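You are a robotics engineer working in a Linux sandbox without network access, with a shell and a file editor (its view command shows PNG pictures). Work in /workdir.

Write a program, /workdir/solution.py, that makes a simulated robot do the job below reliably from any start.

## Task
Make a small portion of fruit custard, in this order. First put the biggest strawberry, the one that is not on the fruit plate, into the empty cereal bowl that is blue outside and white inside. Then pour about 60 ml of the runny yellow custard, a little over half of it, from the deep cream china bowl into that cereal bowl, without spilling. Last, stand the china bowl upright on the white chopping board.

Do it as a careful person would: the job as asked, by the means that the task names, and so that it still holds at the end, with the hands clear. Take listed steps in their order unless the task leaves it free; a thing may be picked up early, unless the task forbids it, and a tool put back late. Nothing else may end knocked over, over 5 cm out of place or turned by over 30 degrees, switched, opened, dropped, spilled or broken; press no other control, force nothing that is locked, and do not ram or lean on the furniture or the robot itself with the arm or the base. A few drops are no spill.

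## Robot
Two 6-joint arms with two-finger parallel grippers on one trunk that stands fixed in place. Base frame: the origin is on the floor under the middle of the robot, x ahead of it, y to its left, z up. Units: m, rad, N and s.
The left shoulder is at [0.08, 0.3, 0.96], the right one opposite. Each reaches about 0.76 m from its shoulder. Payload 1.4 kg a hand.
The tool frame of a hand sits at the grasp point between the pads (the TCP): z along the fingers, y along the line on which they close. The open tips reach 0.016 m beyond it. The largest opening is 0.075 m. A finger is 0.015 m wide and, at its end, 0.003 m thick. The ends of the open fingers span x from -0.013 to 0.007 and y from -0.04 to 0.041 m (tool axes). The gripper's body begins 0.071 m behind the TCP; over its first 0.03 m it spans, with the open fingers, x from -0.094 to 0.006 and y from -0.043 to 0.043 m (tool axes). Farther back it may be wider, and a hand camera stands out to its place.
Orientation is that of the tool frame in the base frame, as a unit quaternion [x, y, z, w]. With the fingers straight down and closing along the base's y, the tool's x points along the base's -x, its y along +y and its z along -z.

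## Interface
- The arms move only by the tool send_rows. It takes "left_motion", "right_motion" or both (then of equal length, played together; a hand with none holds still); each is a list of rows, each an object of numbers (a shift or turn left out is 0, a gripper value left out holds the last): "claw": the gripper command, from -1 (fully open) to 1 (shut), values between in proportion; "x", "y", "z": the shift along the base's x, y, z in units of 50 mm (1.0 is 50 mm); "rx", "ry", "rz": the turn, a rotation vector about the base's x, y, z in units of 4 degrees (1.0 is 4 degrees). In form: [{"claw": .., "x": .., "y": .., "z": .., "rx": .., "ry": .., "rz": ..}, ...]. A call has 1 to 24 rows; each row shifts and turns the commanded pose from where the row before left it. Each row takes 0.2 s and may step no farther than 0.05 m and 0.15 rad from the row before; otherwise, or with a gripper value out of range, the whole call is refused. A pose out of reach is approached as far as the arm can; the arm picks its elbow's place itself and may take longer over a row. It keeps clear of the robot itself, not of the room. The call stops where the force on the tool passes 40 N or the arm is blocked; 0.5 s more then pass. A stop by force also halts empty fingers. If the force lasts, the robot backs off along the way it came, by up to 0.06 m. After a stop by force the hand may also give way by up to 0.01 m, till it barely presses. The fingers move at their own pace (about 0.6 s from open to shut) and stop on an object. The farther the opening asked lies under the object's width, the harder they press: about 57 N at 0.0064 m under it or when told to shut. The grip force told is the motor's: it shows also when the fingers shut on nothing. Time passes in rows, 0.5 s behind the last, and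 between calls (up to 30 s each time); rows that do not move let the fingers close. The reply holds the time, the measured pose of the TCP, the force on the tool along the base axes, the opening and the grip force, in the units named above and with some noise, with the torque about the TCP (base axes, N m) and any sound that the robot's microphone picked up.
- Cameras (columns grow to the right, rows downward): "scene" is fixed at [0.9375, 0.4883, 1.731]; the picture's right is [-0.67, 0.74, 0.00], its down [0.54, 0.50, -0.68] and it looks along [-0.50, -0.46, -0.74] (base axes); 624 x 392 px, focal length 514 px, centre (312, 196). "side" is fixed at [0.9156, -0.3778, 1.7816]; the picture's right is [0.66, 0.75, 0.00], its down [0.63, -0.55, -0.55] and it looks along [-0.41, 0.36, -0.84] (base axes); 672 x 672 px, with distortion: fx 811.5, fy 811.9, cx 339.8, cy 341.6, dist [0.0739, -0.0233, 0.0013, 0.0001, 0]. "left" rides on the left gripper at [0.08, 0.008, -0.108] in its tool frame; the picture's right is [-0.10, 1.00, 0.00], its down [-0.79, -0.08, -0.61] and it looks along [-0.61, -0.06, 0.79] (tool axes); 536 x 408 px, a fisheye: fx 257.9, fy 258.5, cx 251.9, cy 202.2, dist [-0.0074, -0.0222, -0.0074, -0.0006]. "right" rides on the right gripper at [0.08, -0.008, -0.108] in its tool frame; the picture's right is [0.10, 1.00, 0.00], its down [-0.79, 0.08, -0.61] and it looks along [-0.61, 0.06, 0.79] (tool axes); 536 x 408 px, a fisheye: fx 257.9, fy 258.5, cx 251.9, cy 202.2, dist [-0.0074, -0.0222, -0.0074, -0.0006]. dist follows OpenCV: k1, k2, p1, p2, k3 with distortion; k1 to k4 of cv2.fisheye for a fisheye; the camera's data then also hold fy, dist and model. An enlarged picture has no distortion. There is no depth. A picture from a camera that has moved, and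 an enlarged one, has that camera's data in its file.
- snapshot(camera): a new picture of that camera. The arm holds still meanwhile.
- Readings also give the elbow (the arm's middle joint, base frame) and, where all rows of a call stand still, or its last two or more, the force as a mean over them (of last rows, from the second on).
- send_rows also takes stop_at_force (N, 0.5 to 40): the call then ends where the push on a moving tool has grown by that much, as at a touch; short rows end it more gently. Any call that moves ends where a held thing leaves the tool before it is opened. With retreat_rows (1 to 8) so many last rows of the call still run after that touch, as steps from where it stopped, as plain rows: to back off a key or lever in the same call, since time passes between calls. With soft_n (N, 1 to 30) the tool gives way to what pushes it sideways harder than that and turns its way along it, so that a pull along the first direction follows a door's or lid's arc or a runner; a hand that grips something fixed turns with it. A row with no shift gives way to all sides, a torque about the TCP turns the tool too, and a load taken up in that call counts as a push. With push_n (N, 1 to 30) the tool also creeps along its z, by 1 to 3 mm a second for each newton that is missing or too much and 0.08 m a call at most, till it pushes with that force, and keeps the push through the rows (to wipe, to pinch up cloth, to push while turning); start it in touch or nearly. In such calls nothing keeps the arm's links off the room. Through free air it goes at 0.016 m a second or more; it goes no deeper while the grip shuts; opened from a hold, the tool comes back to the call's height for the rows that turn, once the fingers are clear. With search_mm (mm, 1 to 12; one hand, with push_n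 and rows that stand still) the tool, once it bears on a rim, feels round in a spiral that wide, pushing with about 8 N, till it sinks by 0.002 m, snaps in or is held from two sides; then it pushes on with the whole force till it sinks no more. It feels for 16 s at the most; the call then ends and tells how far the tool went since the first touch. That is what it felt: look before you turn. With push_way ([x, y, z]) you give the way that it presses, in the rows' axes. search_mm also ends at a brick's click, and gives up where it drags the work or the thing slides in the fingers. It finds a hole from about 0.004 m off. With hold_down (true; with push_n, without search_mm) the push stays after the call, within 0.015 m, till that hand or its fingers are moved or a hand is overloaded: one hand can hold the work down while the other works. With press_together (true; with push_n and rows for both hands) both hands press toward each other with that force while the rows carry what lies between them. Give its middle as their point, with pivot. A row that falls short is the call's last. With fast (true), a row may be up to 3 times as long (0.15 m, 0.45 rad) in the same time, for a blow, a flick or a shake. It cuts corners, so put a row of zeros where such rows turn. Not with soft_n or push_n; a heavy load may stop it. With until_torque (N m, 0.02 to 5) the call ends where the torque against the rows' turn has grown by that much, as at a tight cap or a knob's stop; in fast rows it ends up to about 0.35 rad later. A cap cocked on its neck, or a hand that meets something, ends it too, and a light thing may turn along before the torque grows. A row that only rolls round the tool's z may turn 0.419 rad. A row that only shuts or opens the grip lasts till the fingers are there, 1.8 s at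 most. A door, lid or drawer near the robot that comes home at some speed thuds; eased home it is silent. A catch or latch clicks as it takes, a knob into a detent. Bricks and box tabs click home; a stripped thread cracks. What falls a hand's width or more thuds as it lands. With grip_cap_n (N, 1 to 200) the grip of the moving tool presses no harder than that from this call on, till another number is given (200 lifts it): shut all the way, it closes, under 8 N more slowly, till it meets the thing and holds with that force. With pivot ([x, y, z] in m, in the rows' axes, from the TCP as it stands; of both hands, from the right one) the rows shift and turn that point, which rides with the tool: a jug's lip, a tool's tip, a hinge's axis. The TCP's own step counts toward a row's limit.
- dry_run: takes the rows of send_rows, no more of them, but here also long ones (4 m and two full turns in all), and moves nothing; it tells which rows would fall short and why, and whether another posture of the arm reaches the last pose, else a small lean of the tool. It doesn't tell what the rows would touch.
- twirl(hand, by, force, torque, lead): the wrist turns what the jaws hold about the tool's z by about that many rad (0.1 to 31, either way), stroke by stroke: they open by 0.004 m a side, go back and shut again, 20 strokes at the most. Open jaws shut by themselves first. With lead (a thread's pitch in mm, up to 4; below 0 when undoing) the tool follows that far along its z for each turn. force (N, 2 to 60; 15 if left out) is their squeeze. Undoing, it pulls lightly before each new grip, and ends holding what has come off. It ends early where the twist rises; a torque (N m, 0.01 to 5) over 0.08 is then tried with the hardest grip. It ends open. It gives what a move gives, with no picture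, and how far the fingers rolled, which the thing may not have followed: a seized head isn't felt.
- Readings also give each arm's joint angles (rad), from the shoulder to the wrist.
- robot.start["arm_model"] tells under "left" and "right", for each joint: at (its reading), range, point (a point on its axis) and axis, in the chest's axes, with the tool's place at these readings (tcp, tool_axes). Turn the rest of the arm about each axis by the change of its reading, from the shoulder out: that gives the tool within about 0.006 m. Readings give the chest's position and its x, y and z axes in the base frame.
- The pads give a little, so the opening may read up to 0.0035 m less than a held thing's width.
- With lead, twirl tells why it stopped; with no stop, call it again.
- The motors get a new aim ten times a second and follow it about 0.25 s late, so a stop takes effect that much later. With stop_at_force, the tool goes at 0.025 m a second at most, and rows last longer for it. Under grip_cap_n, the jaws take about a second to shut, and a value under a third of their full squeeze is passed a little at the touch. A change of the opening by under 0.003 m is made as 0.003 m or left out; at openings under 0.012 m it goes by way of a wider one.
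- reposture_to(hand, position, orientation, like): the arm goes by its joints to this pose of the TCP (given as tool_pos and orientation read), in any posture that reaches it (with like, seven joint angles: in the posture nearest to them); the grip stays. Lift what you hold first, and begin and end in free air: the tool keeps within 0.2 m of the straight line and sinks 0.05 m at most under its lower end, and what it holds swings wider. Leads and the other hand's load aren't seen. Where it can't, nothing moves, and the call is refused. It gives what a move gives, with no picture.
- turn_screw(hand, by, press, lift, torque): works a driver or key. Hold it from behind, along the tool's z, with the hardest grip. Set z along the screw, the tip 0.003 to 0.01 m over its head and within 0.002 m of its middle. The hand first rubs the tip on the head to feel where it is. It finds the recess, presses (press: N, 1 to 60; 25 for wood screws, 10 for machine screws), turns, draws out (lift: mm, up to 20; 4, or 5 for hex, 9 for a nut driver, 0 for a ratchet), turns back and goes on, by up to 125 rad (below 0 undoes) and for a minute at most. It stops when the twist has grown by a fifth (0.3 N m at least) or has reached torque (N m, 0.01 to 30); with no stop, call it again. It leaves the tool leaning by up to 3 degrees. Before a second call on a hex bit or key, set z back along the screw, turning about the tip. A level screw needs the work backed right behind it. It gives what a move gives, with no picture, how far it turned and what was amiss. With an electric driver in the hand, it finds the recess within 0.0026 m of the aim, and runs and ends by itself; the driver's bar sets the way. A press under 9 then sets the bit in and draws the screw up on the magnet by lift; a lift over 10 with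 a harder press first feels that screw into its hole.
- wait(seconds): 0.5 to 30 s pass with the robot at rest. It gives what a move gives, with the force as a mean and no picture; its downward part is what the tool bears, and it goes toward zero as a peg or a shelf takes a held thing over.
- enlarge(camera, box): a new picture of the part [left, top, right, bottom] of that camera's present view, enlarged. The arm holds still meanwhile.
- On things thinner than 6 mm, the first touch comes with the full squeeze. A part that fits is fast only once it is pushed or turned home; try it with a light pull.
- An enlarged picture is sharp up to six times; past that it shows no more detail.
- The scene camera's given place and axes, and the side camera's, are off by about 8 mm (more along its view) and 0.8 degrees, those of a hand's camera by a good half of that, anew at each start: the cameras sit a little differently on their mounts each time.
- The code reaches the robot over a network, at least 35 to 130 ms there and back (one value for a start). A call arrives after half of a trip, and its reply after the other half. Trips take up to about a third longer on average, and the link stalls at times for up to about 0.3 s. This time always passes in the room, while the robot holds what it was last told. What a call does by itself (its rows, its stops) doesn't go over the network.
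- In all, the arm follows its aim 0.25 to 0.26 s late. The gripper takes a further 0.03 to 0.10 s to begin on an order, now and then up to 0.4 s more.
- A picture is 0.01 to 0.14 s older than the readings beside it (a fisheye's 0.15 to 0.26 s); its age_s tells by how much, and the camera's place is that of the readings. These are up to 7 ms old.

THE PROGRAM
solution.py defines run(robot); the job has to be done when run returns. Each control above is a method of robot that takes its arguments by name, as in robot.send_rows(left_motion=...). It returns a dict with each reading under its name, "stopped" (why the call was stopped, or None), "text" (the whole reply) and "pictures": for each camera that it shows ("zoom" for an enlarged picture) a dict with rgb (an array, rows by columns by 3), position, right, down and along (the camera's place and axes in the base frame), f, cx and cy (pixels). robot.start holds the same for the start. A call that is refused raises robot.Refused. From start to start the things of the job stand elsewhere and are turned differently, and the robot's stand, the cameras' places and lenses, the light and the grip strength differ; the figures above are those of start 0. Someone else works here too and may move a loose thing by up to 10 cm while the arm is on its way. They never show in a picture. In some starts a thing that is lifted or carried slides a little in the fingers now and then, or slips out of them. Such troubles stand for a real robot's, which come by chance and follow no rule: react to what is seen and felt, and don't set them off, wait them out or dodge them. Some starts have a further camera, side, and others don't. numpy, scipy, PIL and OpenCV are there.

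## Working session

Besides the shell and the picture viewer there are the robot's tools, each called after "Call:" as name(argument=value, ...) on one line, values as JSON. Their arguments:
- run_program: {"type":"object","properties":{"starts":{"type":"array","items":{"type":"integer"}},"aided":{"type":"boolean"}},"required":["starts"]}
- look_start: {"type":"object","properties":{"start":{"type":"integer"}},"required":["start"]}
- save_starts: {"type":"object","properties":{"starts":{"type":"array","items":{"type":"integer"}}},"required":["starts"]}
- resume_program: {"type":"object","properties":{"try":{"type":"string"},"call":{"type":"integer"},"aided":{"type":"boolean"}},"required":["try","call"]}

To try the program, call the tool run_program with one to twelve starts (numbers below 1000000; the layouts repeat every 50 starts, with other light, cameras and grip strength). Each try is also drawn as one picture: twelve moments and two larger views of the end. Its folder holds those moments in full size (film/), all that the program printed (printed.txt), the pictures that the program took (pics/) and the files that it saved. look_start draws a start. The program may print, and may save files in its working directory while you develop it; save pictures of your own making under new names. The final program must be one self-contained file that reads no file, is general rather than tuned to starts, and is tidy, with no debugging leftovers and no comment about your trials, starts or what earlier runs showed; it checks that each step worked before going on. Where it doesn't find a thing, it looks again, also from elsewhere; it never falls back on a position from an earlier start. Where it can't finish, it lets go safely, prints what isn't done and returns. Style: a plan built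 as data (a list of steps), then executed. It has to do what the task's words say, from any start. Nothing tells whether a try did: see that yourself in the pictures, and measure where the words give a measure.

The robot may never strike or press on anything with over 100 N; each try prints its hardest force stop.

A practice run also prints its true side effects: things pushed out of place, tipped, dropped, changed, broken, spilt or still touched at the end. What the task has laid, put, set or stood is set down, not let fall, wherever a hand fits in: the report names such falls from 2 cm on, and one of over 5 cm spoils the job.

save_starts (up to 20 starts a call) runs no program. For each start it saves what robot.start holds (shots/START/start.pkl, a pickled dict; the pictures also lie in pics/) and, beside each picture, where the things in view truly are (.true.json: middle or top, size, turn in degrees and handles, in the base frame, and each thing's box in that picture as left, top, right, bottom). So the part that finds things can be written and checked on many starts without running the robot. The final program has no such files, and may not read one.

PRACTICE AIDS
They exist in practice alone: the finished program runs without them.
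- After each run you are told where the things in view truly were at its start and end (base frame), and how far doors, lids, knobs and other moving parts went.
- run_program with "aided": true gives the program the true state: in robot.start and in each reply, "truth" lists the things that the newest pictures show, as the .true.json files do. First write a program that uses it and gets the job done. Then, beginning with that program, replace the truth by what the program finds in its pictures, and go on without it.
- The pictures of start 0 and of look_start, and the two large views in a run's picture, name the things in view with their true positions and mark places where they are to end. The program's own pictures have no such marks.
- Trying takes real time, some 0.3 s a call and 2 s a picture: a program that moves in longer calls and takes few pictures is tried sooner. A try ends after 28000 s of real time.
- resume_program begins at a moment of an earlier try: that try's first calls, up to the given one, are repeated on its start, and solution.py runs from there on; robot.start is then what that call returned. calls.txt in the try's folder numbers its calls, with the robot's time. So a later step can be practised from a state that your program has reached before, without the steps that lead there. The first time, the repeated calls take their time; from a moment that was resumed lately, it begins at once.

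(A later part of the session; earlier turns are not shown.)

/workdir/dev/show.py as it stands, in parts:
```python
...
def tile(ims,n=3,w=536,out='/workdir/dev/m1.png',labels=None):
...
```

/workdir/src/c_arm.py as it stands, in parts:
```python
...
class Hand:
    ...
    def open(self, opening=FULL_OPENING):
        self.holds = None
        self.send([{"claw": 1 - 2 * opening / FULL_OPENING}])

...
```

```bash
cd /workdir; cat src/c_arm.py src/d_poses.py
```

```text
# ---------------------------------------------------------------- arms

JOINTS = [0, 1, 3, 4, 5, 6]
FINGERS_DOWN = np.diag([-1.0, 1.0, -1.0])
FULL_OPENING = 0.075


class Arm:
    """The kinematics of one arm, for many postures at once."""

    def __init__(self, start, side):
        model, chest = start["arm_model"][side], np.array(start["chest position"])
        self.zero = np.array(model["at"])[JOINTS]
        self.pivots = np.array(model["point"])[JOINTS] + chest
        self.axles = unit(np.array(model["axis"])[JOINTS])
        self.tcp = np.array(model["tcp"]) + chest
        self.tool = Rotation.from_matrix(np.array(model["tool_axes"]).T).as_matrix()
        # A margin on every joint, and a wide one before the elbow stretches out.
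        self.low, self.high = (np.array(model["range"])[JOINTS] + [0.08, -0.08]).T
        self.low[2] = 0.42

    def bearing(self, points):
        offset = np.asarray(points) - self.pivots[0]
        return np.arctan2(offset[..., 1], offset[..., 0])

    def chain(self, postures):
        """Tool positions and axes, with each joint's pivot and axle."""
        turn, shift = np.tile(np.eye(3), (len(postures), 1, 1)), 0
        pivots, axles = [], []
        for pivot, axle, angles in zip(self.pivots, self.axles, (postures - self.zero).T):
            pivots.append(turn @ pivot + shift)
            axles.append(turn @ axle)
            turn = turn @ rot(angles[:, None] * axle)
            shift = pivots[-1] - turn @ pivot
        return turn @ self.tcp + shift, turn @ self.tool, np.stack(pivots, 1), np.stack(axles, 1)

    def poses(self, postures):
        return self.chain(postures)[:2]

    def solve(self, positions, axes):
        """Postures for tool poses, and which of the poses they reach."""
        postures = np.tile([0, 0.6, 1.2, 0.5, 1.57, 0], (len(positions), 1))
        postures[:, 0] = self.bearing(positions) * self.axles[0, 2]
        for _ in range(25):
            tcp, tool, pivots, axles = self.chain(postures)
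            miss = np.hstack([positions - tcp, 0.2 * rotvec(axes @ tool.transpose(0, 2, 1))])
            slopes = np.concatenate([np.cross(axles, tcp[:, None] - pivots), 0.2 * axles], axis=2)
            step = np.linalg.solve(slopes @ slopes.transpose(0, 2, 1) + 1e-4 * np.eye(6),
                                   slopes @ miss[..., None])[..., 0]
            step /= np.maximum(1, 2 * np.abs(step).max(axis=1, keepdims=True))
            postures = np.clip(postures + step, self.low, self.high)
        return postures, np.linalg.norm(miss, axis=1) < 0.001


def hand_skin(opening):
    """Points on the fingers, the gripper's body, the camera and the wrist, in the tool's frame."""
    z, share, side, outer = grid(np.linspace(0.007, -0.065, 10), [0, 0.5, 1], [-1, 1], [0, 1])
    slanted = np.interp(z, [-0.06, -0.04, 0.015], [-0.09, -0.05, -0.007])
    thickness = np.interp(z, [-0.05, -0.02, 0.015], [0.0235, 0.0095, 0.003])
    fingers = np.column_stack([0.007 + share * (slanted - 0.007), side * (opening / 2 + outer * thickness), z])
    body = np.column_stack(grid(np.linspace(-0.094, 0.006, 6), np.linspace(-0.048, 0.048, 9), [-0.07, -0.10]))
    camera = np.column_stack(grid([0.074, 0.100], [-0.02, 0, 0.02], [-0.105, -0.131]))
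    boom = np.linspace([0, 0, -0.128], [0.075, 0, -0.114], 8)
    wrist = np.concatenate([circle(12) * 0.04 + [-0.044, 0, z] for z in (-0.13, -0.17, -0.21, -0.25)])
    return np.concatenate([fingers, body, camera, boom, wrist])


def placed(points, positions, axes):
    """Points of the tool's frame at each of the poses."""
    return positions[:, None] + points @ axes.transpose(0, 2, 1)


class Hand:
    """One arm with its gripper and camera. Axes are the true ones: the readings put right by lean."""

    def __init__(self, robot, side, readings):
        self.robot, self.side, self.readings = robot, side, readings
        self.arm = Arm(robot.start, side)
        self.lean = np.eye(3)
        self.holds = None
        self.rest = self.arm.solve(self.position[None] + [-0.03, 0, 0.125], self.axes[None])[0][0]
        self.camera = View(robot.start["pictures"][side])
        self.camera_offset = camera_offset(self.camera, self.position, self.axes)
        self.camera.position = self.axes.T @ (self.camera.position - self.position)
        self.camera.axes = self.axes.T @ self.camera.axes

    def reading(self, name):
        return self.readings[f"{self.side}_{name}"]

    @property
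    def position(self):
        return np.array(self.reading("tool_pos"))

    @property
    def axes(self):
        return Rotation.from_quat(self.reading("orientation")).as_matrix() @ self.lean

    @property
    def posture(self):
        return np.array(self.reading("joint angles"))[JOINTS]

    def send(self, rows, **options):
        for first in range(0, len(rows), 24):
            reply = self.robot.send_rows(**{f"{self.side}_motion": rows[first:first + 24]}, **options)
            self.readings.update(reply)
            if reply["stopped"]:
                raise Trouble(f"the {self.side} arm was stopped: {reply['stopped']}")

    def follow(self, positions, axes):
        """Step from each pose to the next, beginning where the hand is."""
        steps = np.hstack([np.diff(positions, axis=0) / 0.05,
                           rotvec(axes[1:] @ axes[:-1].transpose(0, 2, 1)) / (4 * DEG)])
        self.send([dict(zip(("x", "y", "z", "rx", "ry", "rz"), step)) for step in steps.tolist()])

    def glide(self, position, axes=None, step=0.02, turn=0.08):
        """Go in a straight line, by at most step (m) and turn (rad) in a row."""
        shift = position - self.position
        swing = np.zeros(3) if axes is None else rotvec(axes @ self.axes.T)
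        rows = int(max(np.linalg.norm(shift) / step, np.linalg.norm(swing) / turn)) + 1
        share = np.linspace(0, 1, rows + 1)[:, None]
        self.follow(shift * share, rot(swing * share))

    def settle(self, position, axes, step=0.01, turn=0.05, tolerance=0.002):
        """Glide, then make up for what the soft joints leave undone."""
        for _ in range(5):
            self.glide(position, axes, step, turn)
            if (np.linalg.norm(position - self.position) < tolerance
                    and np.linalg.norm(rotvec(axes @ self.axes.T)) < 1.5 * DEG):
                return
        if np.linalg.norm(position - self.position) > 0.012:
            raise Trouble(f"the {self.side} hand does not get to its place")

    def swing(self, posture):
        """Go to a posture by the joints."""
        for _ in range(3):
            positions, axes = self.arm.poses(np.linspace(self.posture, posture, 30))
            longest = max(np.linalg.norm(np.diff(positions, axis=0), axis=1).max() / 0.035,
                          np.linalg.norm(rotvec(axes[1:] @ axes[:-1].transpose(0, 2, 1)), axis=1).max() / 0.12)
            self.follow(*self.arm.poses(np.linspace(self.posture, posture, int(longest * 29) + 2)))
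            if np.abs(self.posture - posture).max() < 0.2:
                return
        raise Trouble(f"the {self.side} arm does not get to its posture")

    def travel(self, position, axes):
        self.swing(self.arm.solve(position[None], (axes @ self.lean.T)[None])[0][0])

    def rise(self, height=1.0):
        """Go straight up until all of the hand is at least that high."""
        lowest = placed(hand_skin(FULL_OPENING), self.position[None], self.axes[None])[..., 2].min()
        if lowest < height - 0.01:
            self.glide(self.position + UP * (height - lowest))

    def withdraw(self, aside=0.0):
        """Go to the resting posture in front of the counter, turned outward by aside (rad)."""
        self.rise()
        outward = np.sign(self.arm.pivots[0, 1]) * self.arm.axles[0, 2]
        self.swing(self.rest + np.eye(6)[0] * outward * aside)

    def touch_down(self, height):
        """Sink in short steps till the hand stays behind them, near the height where its load should land."""
        self.glide(at_height(self.position, height + 0.010), step=0.004)
        behind = 0.0
        while self.position[2] > height - 0.03:
            before = self.position[2]
            self.glide(self.position - UP * 0.005, step=0.003)
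            behind += 0.005 - (before - self.position[2])
            if behind > (0.012 if self.position[2] < height + 0.008 else 0.025):
                self.glide(self.position + UP * 0.008)
                return
        raise Trouble("nothing is there to stand on")

    def open(self, opening=FULL_OPENING):
        self.holds = None
        self.send([{"claw": 1 - 2 * opening / FULL_OPENING}])

    def shut(self, force):
        self.send([{"claw": 1.0}, {}, {}], grip_cap_n=force)

    def view_of(self, picture):
        view = View(picture)
        view.turn_about(self.position, self.axes @ self.lean @ self.axes.T)
        view.position = view.position + self.axes @ self.camera_offset
        return view

    def look(self):
        return self.view_of(self.robot.snapshot(camera=self.side)["pictures"][self.side])

    def look_closely(self, points):
        """An enlarged view of the given points."""
        pixels = self.camera.project((points - self.position) @ self.axes)
        return self.view_of(enlarged(self.robot, self.side, pixels, self.camera.size))

    def level_by(self, view, bowl):
        """Take a bowl that stands on the counter as the plumb line; gives where its rim then is."""
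        turn = turn_onto(bowl.axis, UP)
        self.lean = self.lean @ self.axes.T @ turn @ self.axes
        view.turn_about(self.position, turn)
        return self.position + turn @ (bowl.place - self.position)


def enlarged(robot, camera, pixels, size):
    low = np.clip(pixels.min(axis=0), 0, size - 40)
    high = np.clip(pixels.max(axis=0), low + 40, size)
    return robot.enlarge(camera=camera, box=[int(v) for v in (*low, *high)])["pictures"]["zoom"]


# ---------------------------------------------------------------- choosing poses

BERRY_AHEAD = 0.004
BERRY_OPENING = 0.048
CHINA_OPENING = 0.0375
BERRY_HOVER = 0.085
CHINA_HOVER = 0.07
CARRY_Z = CEREAL_Z + CHINA.height + 0.019


def about_up(angles):
    return rot(np.multiply.outer(angles, UP))


def over(hand, positions, height, straight=0.03):
    """Higher up, and beyond the straight part drawn back toward the shoulder, which keeps it in reach."""
    return positions + UP * height - 0.7 * np.maximum(height - straight, 0) * heading(hand.arm.bearing(positions))


def choose(hand, stages, merit, skin, bowls, what):
    """Index of the best candidate whose poses are in reach and clear of the bowls at every stage."""
    alive = np.arange(len(merit))
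    room, elbow = np.full(len(merit), 0.018), np.full(len(merit), 0.9)
    for positions, axes in stages:
        postures, reached = hand.arm.solve(positions[alive], axes[alive] @ hand.lean.T)
        alive, postures = alive[reached], postures[reached]
        points = placed(skin, positions[alive], axes[alive])
        gaps = [points[:, skin[:, 2] < -0.05, 2] - COUNTER_Z] + [shape.gap(points - rim) for shape, rim in bowls]
        room[alive] = np.minimum(room[alive], np.hstack(gaps).min(axis=1))
        elbow[alive] = np.minimum(elbow[alive], postures[:, 2])
        alive = alive[room[alive] > 0.005]
        if not len(alive):
            raise Trouble(f"the {hand.side} hand cannot reach {what}")
    return alive[np.argmax((merit + 100 * room + 1.5 * elbow)[alive])]


def turning_cost(hand, axes):
    return 0.3 * np.linalg.norm(rotvec(axes @ hand.axes.T), axis=1)


def leaning_axes(hand, place, veer, pitch, roll):
    """Fingers down, then pitched away from the shoulder and rolled about themselves."""
    return about_up(hand.arm.bearing(place) + veer) @ rot(np.outer(pitch, [0, -1, 0])) @ FINGERS_DOWN @ about_up(roll)


def berry_grip_pose(hand, berry, bowls):
    veer, pitch, roll = grid(np.arange(-30, 31, 30) * DEG, np.arange(0, 51, 5) * DEG, np.arange(-90, 91, 10) * DEG)
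    axes = leaning_axes(hand, berry, veer, pitch, roll)
    positions = berry - axes[:, :, 2] * BERRY_AHEAD
    merit = -1.5 * pitch - 0.3 * np.abs(veer) - 0.2 * np.abs(roll) - turning_cost(hand, axes)
    best = choose(hand, [(positions, axes), (positions + UP * BERRY_HOVER, axes)], merit, hand_skin(FULL_OPENING),
                  bowls, "the strawberry")
    return positions[best], axes[best]


def berry_release_pose(hand, cereal, bowls):
    """A pose that has the strawberry as low in the cereal bowl as the hand's size and reach allow."""
    pitch, roll, beyond, lift = grid(np.arange(34, 75, 4) * DEG, np.arange(-45, 46, 15) * DEG,
                                     np.arange(-0.04, 0.025, 0.008), [0.005, 0.010, 0.015, 0.022, 0.029, 0.036])
    axes = leaning_axes(hand, cereal, 0 * pitch, pitch, roll)
    berries = cereal + np.outer(beyond, heading(hand.arm.bearing(cereal))) + np.outer(CEREAL.floor + BERRY_RADIUS + lift, UP)
    positions = berries - axes[:, :, 2] * BERRY_AHEAD
    merit = (-50 * lift - 60 * np.maximum(lift - 0.015, 0) - 10 * np.abs(beyond) - 0.6 * np.abs(roll) - 0.5 * pitch
             - 500 * np.maximum(BERRY_RADIUS + 0.004 - CEREAL.gap(berries - cereal), 0) - turning_cost(hand, axes))
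    stages = [(over(hand, positions, height, 0), axes) for height in (0, 0.03, CEREAL_Z + 0.065 - positions[:, 2:])]
    best = choose(hand, stages, merit, hand_skin(BERRY_OPENING), bowls, "into the cereal bowl")
    return positions[best], axes[best]


def rim_pinch():
    """The china bowl in the tool's frame, pinched by its wall with the fingers slanting along the rim."""
    wall_lean, slant, depth = 16 * DEG, 56 * DEG, 0.005
    axes = rot([0, -wall_lean, 0]) @ rot([-slant, 0, 0]) @ np.array([[0, 1, 0], [1, 0, 0], [0, 0, -1.0]])
    tcp = np.array([-0.0532 + depth * np.sin(wall_lean), 0, -depth * np.cos(wall_lean)])
    return Seen(-tcp @ axes, UP @ axes, 1.0)


def holding(grip, rims, frames):
    """Tool poses that put a held china bowl at rims, turned to frames (x from the fingers across the bowl)."""
    across = unit(grip.place - grip.axis * (grip.place @ grip.axis))
    axes = frames @ np.array([across, np.cross(grip.axis, across), grip.axis])
    return rims - axes @ grip.place, axes


def china_grip_pose(hand, china, bowls):
    yaw = np.arange(10, 111, 4) * DEG
    positions, axes = holding(rim_pinch(), china, about_up(hand.arm.bearing(china) + yaw))
    merit = -np.abs(yaw - 60 * DEG) - turning_cost(hand, axes)
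    stages = [(over(hand, positions, height), axes) for height in (0, 0.03, CARRY_Z - china[2])]
    best = choose(hand, stages, merit, hand_skin(CHINA_OPENING), bowls, "the china bowl")
    return positions[best], axes[best]


# How to pour: the point under the lip, the bowl's yaw, and the way of the lip in the bowl's frame.
Pour = namedtuple("Pour", "target yaw lip")


def pouring(hand, grip, pour, tilt):
    """Tool poses with the china bowl tilted about its lip, which comes forward and down before it drips."""
    frames = about_up(pour.yaw) @ rot(np.cross(UP, heading(pour.lip)) * np.asarray(tilt)[..., None])
    height = np.interp(tilt, [0, 22 * DEG, 50 * DEG], [CARRY_Z - CEREAL_Z, 0.050, 0.031])
    back = np.interp(tilt, [0, 16 * DEG], [0.02, 0])[..., None] * heading(hand.arm.bearing(pour.target))
    lip = (frames @ heading(pour.lip)[..., None])[..., 0] * CHINA.radius
    return holding(grip, pour.target + np.multiply.outer(height, UP) - back - lip, frames)


def pour_plan(hand, grip, cereal):
    yaw, lip, nearer = grid(np.arange(32, 93, 6) * DEG, np.arange(5, 76, 10) * DEG, np.arange(0, 0.041, 0.008))
    bearing = hand.arm.bearing(cereal)
    targets = cereal - 0.012 * heading(bearing + yaw + lip) - np.outer(nearer, heading(bearing))
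    pours = Pour(targets, bearing + yaw, lip)
    stages = [pouring(hand, grip, pours, tilt * DEG) for tilt in (16, 0, 35, 52)]
    merit = -0.5 * np.abs(lip - 45 * DEG) - 0.5 * np.abs(yaw - 62 * DEG) - 25 * nearer - turning_cost(hand, stages[1][1])
    best = choose(hand, stages, merit, hand_skin(0.005), [(CEREAL, cereal)], "over the cereal bowl")
    return Pour(*(values[best] for values in pours))


def board_margin(board, points):
    """How far inside the board's edges points lie."""
    local = (points - board.place) @ np.array([board.axis, np.cross(UP, board.axis)]).T
    return np.min(BOARD_SIZE / 2 - np.abs(local), axis=-1)


def china_stand_pose(hand, grip, board, cereal):
    along, across, yaw = grid(np.arange(-0.11, 0.111, 0.01), np.arange(-0.06, 0.061, 0.01), np.arange(36, 85, 12) * DEG)
    rims = board.place + np.outer(along, board.axis) + np.outer(across, np.cross(UP, board.axis)) + UP * CHINA.height
    positions, axes = holding(grip, rims, about_up(hand.arm.bearing(rims) + yaw))
    merit = (40 * np.minimum(board_margin(board, rims), 0.08) - 0.3 * np.abs(yaw - 60 * DEG)
             - np.linalg.norm(positions - hand.position, axis=1) - turning_cost(hand, axes))
    stages = [(over(hand, positions, height), axes) for height in (0.03, 0, 0.055, CARRY_Z - rims[0, 2])]
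    load = grip.place + CHINA.skin[::11] @ turn_onto(UP, grip.axis).T
    best = choose(hand, stages, merit, np.concatenate([hand_skin(CHINA_OPENING), load]), [(CEREAL, cereal)], "the board")
    return positions[best], axes[best]


def viewing_posture(hand, place):
    """A posture that shows the camera place from above, with the hand well off to its own side of it."""
    skin = hand_skin(0)[::5]
    outward = np.sign(hand.arm.pivots[0, 1])
    sights = place + np.concatenate([circle(8) * 0.085, circle(8) * 0.06 + [0.03, -0.06 * outward, 0.07]])
    random = np.random.default_rng(0)
    postures = random.uniform(hand.arm.low, hand.arm.high, (20000, 6))
    for spread in (0.3, 0.2, 0.1, 0.05, 0.03):
        positions, axes = hand.arm.poses(postures)
        points = placed(skin, positions, axes)
        local = (sights - positions[:, None]) @ axes - hand.camera.position
        x, y, z = np.moveaxis(unit(local) @ hand.camera.axes, -1, 0)
        hidden = np.maximum.reduce([y + 0.2 - 0.5 * np.abs(x), -0.62 - y, 0.68 - z, np.zeros_like(x)]).max(axis=1)
        intrusion = np.maximum.reduce([1.06 - points[..., 2], points[..., 0] - place[0] - 0.04, 0.22 - points[..., 0],
                                       0.09 - outward * (points[..., 1] - place[1])]).max(axis=1)
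        eye = positions + axes @ hand.camera.position - place
        merit = (np.minimum(unit(eye)[:, 2], 0.85) - 2 * np.abs(np.linalg.norm(eye, axis=1) - 0.3) - 4 * hidden
                 - 20 * np.maximum(intrusion, 0) - 0.03 * np.linalg.norm(postures - hand.posture, axis=1))
        best = postures[np.argsort(-merit)[:40]]
        postures = np.clip(np.repeat(best, 100, axis=0) + random.normal(0, spread, (4000, 6)), hand.arm.low, hand.arm.high)
    return best[0]
```

```bash
cd /workdir; cat src/e_job.py src/z_debug.py; cat dev/build.sh dev/show.py dev/kin.py; ls runs/008_start1 runs/008_start1/pics
```

```text
# ---------------------------------------------------------------- the job

BERRY, CEREAL_BOWL, CHINA_BOWL, BOARD = "strawberry", "cereal bowl", "china bowl", "chopping board"
FINDERS = {BERRY: (find_berry, BERRY_Z), CEREAL_BOWL: (find_cereal, CEREAL_Z),
           CHINA_BOWL: (find_china, CHINA_Z), BOARD: (find_board, BOARD_Z)}
HELD_WIDTHS = {BERRY: (0.024, 0.046), CHINA_BOWL: (0.002, 0.014)}
BERRY_GRIP_N = 4.0
RIM_GRIP_N = 40.0

FIRST_TILT = 36 * DEG
MOST_TILT = 56 * DEG
ML_PER_TILT = 3.2 / DEG
BERRY_ML = 0.0


def on_level(view, place, height):
    """Where the line of sight to place is at that height."""
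    return view.position + (place - view.position) * (height - view.position[2]) / (place[2] - view.position[2])


class Job:
    """What is known about the kitchen, and the actions and checks that the plan is made of."""

    def __init__(self, robot):
        self.robot = robot
        readings = dict(robot.start)
        self.left, self.right = (Hand(robot, side, readings) for side in ("left", "right"))
        self.fixed_cameras = [name for name in robot.start["pictures"] if name not in ("left", "right")]
        self.seen = {}
        self.watched = None
        self.taken_from = None
        self.grip = None
        self.pour = None
        self.tilt = 0.0
        self.poured = 0.0

    # Looking about

    def fixed_views(self):
        return [View(self.robot.snapshot(camera=name)["pictures"][name]) for name in self.fixed_cameras]

    def outlooks(self):
        """Ever more thorough looks: as things are, with the free hands out of the way, and through those hands."""
        yield self.fixed_views()
        free = [hand for hand in (self.left, self.right) if not hand.holds]
        self.watched = None
        for hand in free:
            hand.withdraw(aside=0.7)
        yield self.fixed_views()
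        for hand in free:
            for place in ([0.55, 0.0, COUNTER_Z], [0.55, 0.9 * hand.arm.pivots[0, 1], COUNTER_Z]):
                hand.swing(viewing_posture(hand, np.array(place)))
                view = hand.look()
                hand.withdraw()
                yield [view]

    def note(self, name, views):
        """Note where the views show a thing, if they do."""
        find, height = FINDERS[name]
        finds = [seen._replace(place=on_level(view, seen.place, height)) for view in views if (seen := find(view))]
        if finds:
            best = max(finds, key=lambda seen: seen.support)
            agreeing = [seen.place for seen in finds if flat_distance(seen.place, best.place) < 0.05]
            self.seen[name] = best._replace(place=np.mean(agreeing, axis=0))
        return bool(finds)

    def locate(self, *names):
        for views in self.outlooks():
            names = [name for name in names if not self.note(name, views)]
            if not names:
                return
        raise Trouble(f"the {names[0]} is nowhere to be seen")

    def bowls(self, but=None):
        return [(shape, self.seen[name].place) for name, shape in ((CEREAL_BOWL, CEREAL), (CHINA_BOWL, CHINA))
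                if name != but]

    def look_at(self, hand, name):
        """Measure a thing against a hand; gives how far it is from where it was thought to be."""
        view, before = hand.look(), self.seen[name]
        seen = None
        if name == CHINA_BOWL:
            seen = fit_china(view, before._replace(axis=UP), FILLING_ML - self.poured)
            seen = seen if seen.support > 0.6 and flat_distance(seen.place, before.place) < 0.012 else None
        seen = seen or FINDERS[name][0](view, before.place)
        if seen is None:
            return None
        self.seen[name] = seen._replace(place=hand.level_by(view, seen))
        return flat_distance(self.seen[name].place, before.place)

    def close_in(self, name, plan, waypoints):
        """Bring the right hand to the pose that plan gives for a thing, looking again from each waypoint."""
        hand, stage = self.right, 0
        position, axes = plan(self.seen[name].place)
        hand.rise()
        hand.travel(waypoints(position)[0], axes)
        for _ in range(8):
            hand.settle(waypoints(position)[stage], axes, tolerance=0.004)
            moved = self.look_at(hand, name)
            if moved is None or moved > (0.012 if stage else 0.02):
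                if stage:
                    hand.glide(waypoints(position)[0])
                elif moved is None:
                    self.locate(name)
                stage = 0
                position, axes = plan(self.seen[name].place)
                hand.travel(waypoints(position)[0], axes)
                continue
            position, axes = plan(self.seen[name].place)
            stage += 1
            if stage == len(waypoints(position)):
                hand.settle(waypoints(position)[-1], axes, tolerance=0.003)
                hand.settle(position, axes, step=0.008)
                return position, axes
        raise Trouble(f"the {name} does not stay where it is seen")

    def watch(self, place):
        if self.watched is None or flat_distance(place, self.watched) > 0.035:
            self.left.rise()
            self.left.shut(10)
            self.left.swing(viewing_posture(self.left, place))
            self.watched = place

    def watch_cereal(self):
        """A close view of the cereal bowl from the left hand, with the bowl as that view shows it."""
        for _ in range(4):
            self.watch(self.seen[CEREAL_BOWL].place)
            if self.look_at(self.left, CEREAL_BOWL) is None:
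                self.locate(CEREAL_BOWL)
            elif flat_distance(self.seen[CEREAL_BOWL].place, self.watched) <= 0.035:
                place = self.seen[CEREAL_BOWL].place
                view = self.left.look_closely(place + circle(16) * 0.09)
                cereal = fit_cereal(view, Seen(place, UP, 0), (0.005, 0.003, 0.002, 0.001))
                if cereal.support > 0.55:
                    return view, cereal
        raise Trouble("the left hand gets no view of the cereal bowl")

    def still_holds(self, name):
        low, high = HELD_WIDTHS[name]
        if self.right.holds == name and not low < self.right.reading("width") < high:
            self.right.holds = None
        return self.right.holds == name

    def must_hold(self, name):
        if not self.still_holds(name):
            raise Trouble(f"the {name} is not in the fingers")

    def take_hold(self, name, force):
        self.taken_from = self.right.position, self.right.axes
        self.right.shut(force)
        self.right.holds = name
        self.must_hold(name)

    # The strawberry

    def survey(self):
        self.locate(BERRY, CEREAL_BOWL, CHINA_BOWL, BOARD)

    def has_seen_all(self):
        return len(self.seen) == len(FINDERS)

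    def take_berry(self):
        if self.still_holds(BERRY):
            return
        hand = self.right
        if self.taken_from:
            hand.withdraw()
            self.locate(BERRY, CEREAL_BOWL, CHINA_BOWL)
        hand.open()
        position, _ = self.close_in(BERRY, lambda place: berry_grip_pose(hand, place, self.bowls()),
                                    lambda at: [at + UP * BERRY_HOVER, at + UP * 0.04])
        self.take_hold(BERRY, BERRY_GRIP_N)
        hand.glide(position + UP * BERRY_HOVER, step=0.012)
        self.must_hold(BERRY)

    def lay_berry(self):
        hand = self.right

        def waypoints(at):
            return [over(hand, at, CEREAL_Z + 0.065 - at[2], 0)]

        position, axes = self.close_in(CEREAL_BOWL, lambda place: berry_release_pose(hand, place, self.bowls()), waypoints)
        self.must_hold(BERRY)
        hand.open(min(hand.reading("width") + 0.014, BERRY_OPENING + 0.004))
        hand.glide(position + UP * 0.012)
        hand.glide(waypoints(position)[0], axes, step=0.012)

    def berry_is_in(self):
        if self.still_holds(BERRY):
            return False
        self.right.withdraw()
        return berry_in(*self.watch_cereal())

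    # The custard

    def feel_china(self):
        """Measure how the china bowl sits in the fingers; tells whether it has slid."""
        self.must_hold(CHINA_BOWL)
        hand, before = self.right, self.grip
        seen = fit_china(hand.look(), self.held_china(), 0, 0.3, (0.014, 0.010, 0.007, 0.004, 0.002, 0.0015))
        now = Seen((seen.place - hand.position) @ hand.axes, seen.axis @ hand.axes, seen.support)
        slid = np.linalg.norm(now.place - before.place) > 0.006 or angle_between(now.axis, before.axis) > 5 * DEG
        if now.support > 0.5 and (slid or not before.support):
            self.grip = now
        return self.grip is not before

    def held_china(self):
        return Seen(self.right.position + self.right.axes @ self.grip.place, self.right.axes @ self.grip.axis, 1.0)

    def take_china(self):
        if self.still_holds(CHINA_BOWL):
            return
        hand = self.right
        hand.withdraw()
        self.locate(CHINA_BOWL)
        hand.open(CHINA_OPENING)
        position, axes = self.close_in(CHINA_BOWL, lambda place: china_grip_pose(hand, place, self.bowls(CHINA_BOWL)),
                                       lambda at: [over(hand, at, CHINA_HOVER), over(hand, at, 0.035)])
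        self.take_hold(CHINA_BOWL, RIM_GRIP_N)
        self.grip, self.pour, self.tilt = rim_pinch()._replace(support=0), None, 0.0
        hand.glide(over(hand, position, 0.04), axes, step=0.005)
        self.feel_china()
        upright = turn_onto(self.held_china().axis, UP) @ hand.axes
        lifted = over(hand, position, CARRY_Z - self.seen[CHINA_BOWL].place[2])
        hand.settle(at_height(lifted, CARRY_Z - (upright @ self.grip.place)[2]), upright, tolerance=0.005)

    def aim(self):
        """Bring the upright china bowl to its pouring place, by what the left hand sees of both bowls."""
        hand = self.right
        self.watch_cereal()
        target = self.seen[CEREAL_BOWL].place
        for _ in range(5):
            self.pour = pour_plan(hand, self.grip, target)
            hand.settle(*pouring(hand, self.grip, self.pour, 0.0), step=0.012, turn=0.04, tolerance=0.004)
            self.feel_china()
            self.watch_cereal()
            cereal, held = self.seen[CEREAL_BOWL].place, self.held_china()
            china = find_china(self.left.look_closely(held.place + circle(16) * 0.10), held.place, FILLING_ML - self.poured)
            if china is None:
                raise Trouble("the left hand does not see the china bowl")
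            hand.lean = hand.lean @ hand.axes.T @ turn_onto(held.axis, china.axis) @ hand.axes
            before, target = target, self.held_china().place + cereal - china.place
            if flat_distance(target, before) < 0.025:
                self.pour = pour_plan(hand, self.grip, target)
                hand.settle(*pouring(hand, self.grip, self.pour, 0.0), turn=0.04, tolerance=0.003)
                return
        raise Trouble("the china bowl does not get over the cereal bowl")

    def tip(self, tilt, pace):
        """Tilt the china bowl about its lip, by pace (rad) in a row."""
        hand = self.right
        tilts = np.linspace(self.tilt, tilt, int(abs(tilt - self.tilt) / pace) + 2)
        self.tilt = tilt
        hand.follow(*pouring(hand, self.grip, self.pour, tilts))

    def read_portion(self):
        """Read the custard's level in the cereal bowl, once it has come to rest."""
        last = np.inf
        for _ in range(4):
            self.robot.wait(seconds=2)
            view, cereal = self.watch_cereal()
            reading = custard_in(view, CEREAL, cereal, cereal.axis)
            self.poured = max(reading - BERRY_ML, 0) if reading else 0.0
            if abs(self.poured - last) < 1.5:
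                return
            last = self.poured

    def pour_portion(self):
        hand, tilt, aimed_at = self.right, FIRST_TILT, None
        for _ in range(8):
            if aimed_at is None or self.feel_china() or flat_distance(self.seen[CEREAL_BOWL].place, aimed_at) > 0.008:
                self.level_china()
                self.aim()
                aimed_at = self.seen[CEREAL_BOWL].place
                self.tip(17 * DEG, 2 * DEG)
                hand.settle(*pouring(hand, self.grip, self.pour, self.tilt), tolerance=0.003)
            self.tip(tilt, 1.0 * DEG)
            hand.glide(*pouring(hand, self.grip, self.pour, tilt), step=0.003, turn=1.0 * DEG)
            self.robot.wait(seconds=2.5)
            reached = angle_between(self.held_china().axis, UP)
            self.tip(tilt - 11 * DEG, 2.5 * DEG)
            self.read_portion()
            missing = PORTION_ML - self.poured
            if missing < 3 or tilt >= MOST_TILT:
                break
            tilt = min(reached + min(missing if missing < 10 else 0.8 * missing, 22) / ML_PER_TILT, MOST_TILT)
        self.level_china()

    def level_china(self):
        if self.tilt:
            self.tip(0.0, 2.5 * DEG)

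    def portion_is_in(self):
        return abs(self.poured - PORTION_ML) < 9

    # The china bowl's last place

    def stand_china(self):
        hand = self.right
        self.level_china()
        self.left.withdraw(aside=0.5)
        self.watched = None
        self.locate(BOARD)
        for _ in range(4):
            self.feel_china()
            board = self.seen[BOARD]
            position, axes = china_stand_pose(hand, self.grip, board, self.seen[CEREAL_BOWL].place)
            hand.settle(over(hand, position, CARRY_Z - BOARD_Z - CHINA.height), axes, step=0.014, turn=0.04, tolerance=0.008)
            self.place_board_by(self.held_china())
            if flat_distance(self.seen[BOARD].place, board.place) < 0.03:
                break
        self.feel_china()
        position, axes = china_stand_pose(hand, self.grip, self.seen[BOARD], self.seen[CEREAL_BOWL].place)
        hand.glide(over(hand, position, 0.055), axes, step=0.008)
        hand.settle(over(hand, position, 0.03), axes, step=0.008, tolerance=0.004)
        self.put_down(position)

    def place_board_by(self, china):
        """Measure the board against the china bowl, where a view shows both."""
        finds = []
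        for view in self.fixed_views():
            bowl = find_china(view, china.place, FILLING_ML - self.poured)
            if bowl:
                view.position = view.position + china.place - on_level(view, bowl.place, china.place[2])
                finds += filter(None, [find_board(view, self.seen[BOARD].place)])
        if finds:
            self.seen[BOARD] = max(finds, key=lambda seen: seen.support)
        else:
            self.locate(BOARD)
        return bool(finds)

    def put_down(self, position):
        """Lower what the right hand holds till it stands, let go of it and lift the hand off."""
        hand = self.right
        if hand.holds == CHINA_BOWL:
            hand.touch_down(position[2])
            self.seen[CHINA_BOWL] = self.held_china()
        else:
            hand.settle(position, hand.axes)
        hand.open(hand.reading("width") + 0.03)
        position = hand.position
        hand.settle(over(hand, position, 0.035), hand.axes, step=0.006, tolerance=0.008)
        hand.glide(over(hand, position, 0.085))

    def china_is_on_board(self):
        if self.still_holds(CHINA_BOWL):
            return False
        self.right.withdraw(aside=0.5)
        for views in self.outlooks():
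            for view in views:
                china = find_china(view, self.seen[CHINA_BOWL].place, FILLING_ML - self.poured)
                board = china and find_board(view, self.seen[BOARD].place)
                if board:
                    return board_margin(board, on_level(view, china.place, BOARD_Z + CHINA.height)) > 0.028
        return False

    # Ending

    def clear_hands(self):
        """Put back whatever is still held, and take both hands away from the counter."""
        hand = self.right
        if hand.holds and self.still_holds(hand.holds):
            position, axes = self.taken_from
            self.level_china()
            hand.rise()
            hand.glide(over(hand, position, CARRY_Z - CHINA_Z), axes, step=0.012, turn=0.04)
            hand.settle(over(hand, position, 0.03), axes, tolerance=0.005)
            self.put_down(position)
        for hand in (self.right, self.left):
            hand.withdraw()

    def hands_are_clear(self):
        return all(not hand.holds and np.abs(hand.posture - hand.rest).max() < 0.25 for hand in (self.left, self.right))


Step = namedtuple("Step", "aim actions check tries")
PLAN = [
    Step("find the things", [Job.survey], Job.has_seen_all, 2),
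    Step("put the strawberry into the cereal bowl", [Job.take_berry, Job.lay_berry], Job.berry_is_in, 5),
    Step("pour 60 ml of custard into the cereal bowl", [Job.take_china, Job.pour_portion], Job.portion_is_in, 3),
    Step("stand the china bowl on the chopping board", [Job.take_china, Job.stand_china], Job.china_is_on_board, 3),
]
ENDING = Step("clear the hands", [Job.clear_hands], Job.hands_are_clear, 3)


def carry_out(job, step):
    """Do a step till its check holds or its tries are used up."""
    for _ in range(step.tries):
        for action in (*step.actions, None):
            try:
                if action is None:
                    break
                action(job)
            except (Trouble, job.robot.Refused) as trouble:
                print(f"Trouble while trying to {step.aim}: {trouble}.")
                break
        try:
            if step.check(job):
                return True
        except (Trouble, job.robot.Refused) as trouble:
            print(f"Trouble while checking '{step.aim}': {trouble}.")
    return False


def run(robot):
    job = Job(robot)
    undone = list(PLAN)
    while undone and carry_out(job, undone[0]):
        undone.pop(0)
    if not carry_out(job, ENDING):
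        undone.append(ENDING)
    for step in undone:
        print(f"Not done: {step.aim}.")
    if not undone:
        print(f"Done, with about {job.poured:.0f} ml of custard poured.")


# ---------------------------------------------------------------- DEV ONLY
import pickle, time, traceback
np.set_printoptions(suppress=True, linewidth=200, precision=3)
_LOG = open('log.txt', 'w'); _REC = []; _S = {}
def _log(*a): print('%6.1f' % _S.get('t', 0), *a, file=_LOG, flush=True)
def _mm(v): return '[' + ' '.join('%.1f' % (1000 * x) for x in v) + ']'
def _truth(key):
    for t in _S.get('truth') or []:
        if key in t['name'] and 'centre' in t and 'size' in t: return np.array(t['centre']), t.get('tilt')
    return None, None
class _Spy:
    def __init__(s, r): s.r = r; s.start = r.start; s.Refused = r.Refused; s.n = 0; _S['truth'] = r.start.get('truth')
    def __getattr__(s, name):
        def call(**k):
            r = getattr(s.r, name)(**k); s.n += 1
            _S['t'] = r.get('time_s', _S.get('t', 0)); _S['n'] = s.n
            if r.get('truth'): _S['truth'] = r['truth']
            if name == 'send_rows':
                odd = [l for l in r['text'].split('\n') if not l.startswith(('time_s', 'left_', 'right_', 'chest', 'right joints allow', 'left joints allow'))]
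                if odd or r['stopped']: _log('   ! call', s.n, r['stopped'], odd)
            for cam, p in r.get('pictures', {}).items(): p['tag'] = '%03d_%s' % (s.n, k.get('camera'))
            return r
        return call
_vinit = View.__init__
def _vi(s, p): _vinit(s, p); s.pic = p
View.__init__ = _vi
def _wrapfind(name, key=None, dz=0):
    f = globals()[name]
    def g(view, *a, **k):
        _S['depth'] = _S.get('depth', 0) + 1
        r = f(view, *a, **k); _S['depth'] -= 1
        if _S['depth'] == 0:
            txt = r
            if isinstance(r, Seen):
                txt = '%s tilt %.1f sup %.2f' % (_mm(r.place), angle_between(r.axis, UP) / DEG, r.support); t, tl = _truth(key)
                if t is not None: txt += ' err %s truetilt %s' % (_mm(r.place - t - UP * dz), tl)
            _log('    ', name, view.pic.get('tag'), txt)
            pic = {k2: v for k2, v in view.pic.items() if k2 != 'rgb'}; pic.update(position=view.position, right=view.axes[:, 0], down=view.axes[:, 1], along=view.axes[:, 2])
            _S.setdefault('ims', {}).setdefault(pic.get('tag'), cv2.imencode('.png', view.pic['rgb'])[1])
            cl = lambda x: tuple(x) if isinstance(x, Seen) else ('CEREAL' if x is CEREAL else 'CHINA' if x is CHINA else x)
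            _REC.append(dict(f=name, pic=pic, args=[cl(x) for x in a], out=cl(r), truth=_truth(key) if key else None))
        return r
    globals()[name] = g
for _a in (('find_berry', 'big straw'), ('find_cereal', 'cereal bowl', 0.034), ('find_china', 'china', 0.025), ('find_board', 'board', 0.006), ('fit_china', 'china', 0.025), ('fit_cereal', 'cereal bowl', 0.034), ('custard_in',), ('berry_in',)): _wrapfind(*_a)
for _k, (_f, _h) in list(FINDERS.items()): FINDERS[_k] = (globals()[_f.__name__], _h)
def _wrapm(cls, name, after):
    f = getattr(cls, name)
    def g(s, *a, **k):
        n = _S.get('n', 0)
        try: r = f(s, *a, **k)
        except Exception as e: _log('  X', name, repr(e)); raise
        _log(' ', name, '(calls %d-%d)' % (n + 1, _S.get('n', 0)), after(s, r, *a)); return r
    setattr(cls, name, g); return g
def _tt(key): t, tl = _truth(key); return '' if t is None else ' TRUE %s %s tilt %s' % (key, _mm(t), tl)
_wrapm(Hand, 'settle', lambda s, r, p, A, *a: '%s to %s miss %s %s elbow %.2f' % (s.side, _mm(p), _mm(s.position - p), (rotvec(s.axes @ A.T) / DEG).round(1), s.posture[2]))
_wrapm(Hand, 'swing', lambda s, r, q: '%s at %s dq %s' % (s.side, _mm(s.position), (s.posture - q).round(2)))
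_wrapm(Hand, 'shut', lambda s, r, f: '%s at %s width %.4f force %.1f' % (s.side, _mm(s.position), s.reading('width'), s.reading('gripper_force')) + _tt('big straw') + _tt('china'))
_wrapm(Hand, 'touch_down', lambda s, r, h: 'z-h %.1f' % (1000 * (s.position[2] - h)) + _tt('china'))
_wrapm(Hand, 'level_by', lambda s, r, *a: '%s lean %s place %s' % (s.side, (rotvec(s.lean) / DEG).round(1), _mm(r)))
_open = Hand.open
def _op(s, *a): _log('  before open', _mm(s.position), 'w %.4f' % s.reading('width'), _tt('big straw'), _tt('china'), _tt('cereal bowl')); _open(s, *a)
Hand.open = _op
_wrapm(Job, 'feel_china', lambda s, r: 'slid %s grip %s %s w %.4f' % (r, _mm(s.grip.place), s.grip.axis, s.right.reading('width')))
_wrapm(Job, 'tip', lambda s, r, t, p: 'to %.1f read %.1f' % (t / DEG, angle_between(s.held_china().axis, UP) / DEG) + _tt('china'))
_wrapm(Job, 'read_portion', lambda s, r: 'POURED %.1f' % s.poured)
_wrapm(Job, 'aim', lambda s, r: 'target %s yaw %.0f lip %.0f lean %s' % (_mm(s.pour.target), (s.pour.yaw - s.right.arm.bearing(s.pour.target)) / DEG, s.pour.lip / DEG, (rotvec(s.right.lean) / DEG).round(1)) + _tt('cereal bowl'))
def _wrapplan(name):
    f = globals()[name]
    def g(hand, *a):
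        p, A = f(hand, *a); _log('   ', name, _mm(p), 'pitch %.0f roll %.0f' % (angle_between(A[:, 2], -UP) / DEG, np.arcsin(A[2, 1]) / DEG), 'rel', _mm(p - a[0]) if isinstance(a[0], np.ndarray) else ''); return p, A
    globals()[name] = g
for _a in ('berry_grip_pose', 'berry_release_pose', 'china_grip_pose', 'china_stand_pose'): _wrapplan(_a)
_lc = Job.level_china
def _lvl(s):
    was = s.tilt; _lc(s)
    if was and s.watched is not None:
        s.robot.wait(seconds=3); _dev_china(s, 'after')
def _dev_china(s, tag):
    held = s.held_china(); v = s.left.look_closely(held.place + circle(16) * 0.085); b = find_china(v, held.place, FILLING_ML - s.poured)
    if b: _log('CHINA_ML', tag, custard_in(v, CHINA, b, UP))
Job.level_china = _lvl
_aim = Job.aim
def _aim2(s): _aim(s); s.robot.wait(seconds=2); _dev_china(s, 'before')
Job.aim = _aim2
_co = carry_out
def carry_out(job, step):
    _log('STEP', step.aim, 'call', _S.get('n', 0)); r = _co(job, step); _log('STEP result', r); return r
_run = run
def run(robot):
    t = time.process_time()
    try: _run(_Spy(robot))
    except Exception: _log(traceback.format_exc()); raise
    finally:
        _log('cpu %.0f' % (time.process_time() - t)); pickle.dump((_REC, _S.get('ims')), open('rec.pkl', 'wb'))
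#!/bin/sh
# build.sh [dev]: assemble solution.py
cd /workdir
cat src/[a-y]_*.py > solution.py
[ "$1" = dev ] && cat src/z_debug.py >> solution.py
python -c "import ast;ast.parse(open('solution.py').read())" && wc -l solution.py
import sys,pickle,glob,numpy as np,cv2
def tile(ims,n=3,w=536,out='/workdir/dev/m1.png',labels=None):
    T=[]
    for i,im in enumerate(ims):
        s=w/im.shape[1]; t=cv2.resize(np.ascontiguousarray(im),None,fx=s,fy=s,interpolation=cv2.INTER_AREA) if s!=1 else im.copy()
        if labels: cv2.putText(t,str(labels[i]),(4,16),0,0.5,(255,0,255),1)
        T.append(t)
    rows=[]
    for i in range(0,len(T),n):
        h=max(t.shape[0] for t in T[i:i+n]); r=np.zeros((h,w*n,3),np.uint8)
        for j,t in enumerate(T[i:i+n]): r[:t.shape[0],j*w:j*w+t.shape[1]]=t
        rows.append(r)
    cv2.imwrite(out,np.vstack(rows)[:,:,::-1])
def last(pat='*'): return sorted(glob.glob(f'/workdir/runs/{pat}'))[-1]
import numpy as np, pickle, json, glob, os
from scipy.spatial.transform import Rotation as Rot
J=[0,1,3,4,5,6]
def skew(a): return np.array([[0,-a[2],a[1]],[a[2],0,-a[0]],[-a[1],a[0],0]])
class Arm:
    def __init__(s,start,side):
        m=start['arm_model'][side]; c=np.array(start['chest position'])
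        s.at=np.array(m['at'])[J]; s.lo,s.hi=np.array(m['range'])[J].T
        s.pt=np.array(m['point'])[J]+c; ax=np.array(m['axis'])[J]; s.ax=ax/np.linalg.norm(ax,axis=1)[:,None]
        s.tcp=np.array(m['tcp'])+c; s.R0=Rot.from_matrix(np.array(m['tool_axes']).T).as_matrix()
        s.K=[skew(a) for a in s.ax]; s.K2=[k@k for k in s.K]
    def fk(s,q):
        R=np.eye(3); t=np.zeros(3); P=np.empty((6,3)); A=np.empty((6,3))
        for i in range(6):
            P[i]=R@s.pt[i]+t; A[i]=R@s.ax[i]
            d=q[i]-s.at[i]
            R=R@(np.eye(3)+np.sin(d)*s.K[i]+(1-np.cos(d))*s.K2[i]); t=P[i]-R@s.pt[i]
        return R@s.tcp+t,R@s.R0,P,A
    def ik(s,p,R,q=None,it=40,m=0.0):
        q=s.at.copy() if q is None else q.copy()
        for _ in range(it):
            pp,RR,P,A=s.fk(q)
            E=R@RR.T
            e=np.r_[p-pp,0.2*Rot.from_matrix(E).as_rotvec()]
            if e@e<1e-8: break
            Jm=np.vstack([np.cross(A,pp-P).T,0.2*A.T])
            dq=np.linalg.solve(Jm.T@Jm+1e-4*np.eye(6),Jm.T@e)
            dq*=min(1,0.5/np.abs(dq).max())
            q=np.clip(q+dq,s.lo+m,s.hi-m)
        return q,np.linalg.norm(e)
def load(s):
    d=pickle.load(open(f'/workdir/shots/{s}/start.pkl','rb')); T={}
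    for f in glob.glob(f'/workdir/shots/{s}/pics/*.true.json'):
        for t in json.load(open(f))['things']:
            if 'centre' in t and 'size' in t: T[t['name']]=t
    return d,T
STARTS=sorted(int(x) for x in os.listdir('/workdir/shots'))
runs/008_start1:
calls.txt
film
film.png
log.txt
pics
printed.txt
rec.pkl
solution.py

runs/008_start1/pics:
000_left.json
000_left.png
000_right.json
000_right.png
000_scene.json
000_scene.png
000_side.json
000_side.png
001_scene.json
001_scene.png
002_side.json
002_side.png
008_right.json
008_right.png
012_right.json
012_right.png
024_right.json
024_right.png
040_left.json
040_left.png
041_zoom.json
041_zoom.png
044_scene.json
044_scene.png
045_side.json
045_side.png
053_right.json
053_right.png
056_right.json
056_right.png
067_right.json
067_right.png
069_left.json
069_left.png
070_zoom.json
070_zoom.png
074_right.json
074_right.png
075_left.json
075_left.png
076_zoom.json
076_zoom.png
077_zoom.json
077_zoom.png
078_left.json
078_left.png
079_zoom.json
079_zoom.png
081_right.json
081_right.png
082_left.json
082_left.png
083_zoom.json
083_zoom.png
084_zoom.json
084_zoom.png
085_left.json
085_left.png
087_zoom.json
087_zoom.png
089_right.json
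089_right.png
090_left.json
090_left.png
091_zoom.json
091_zoom.png
092_zoom.json
092_zoom.png
```

```bash
cd /workdir; python -c "
import sys; sys.path.insert(0,'dev')
from show import *
from PIL import Image
fs=['075_left','076_zoom','077_zoom','074_right','067_right','056_right']
tile([np.array(Image.open(f'runs/008_start1/pics/{f}.png').convert('RGB')) for f in fs],3,600,labels=fs)
"
```

```text
(no output)
```

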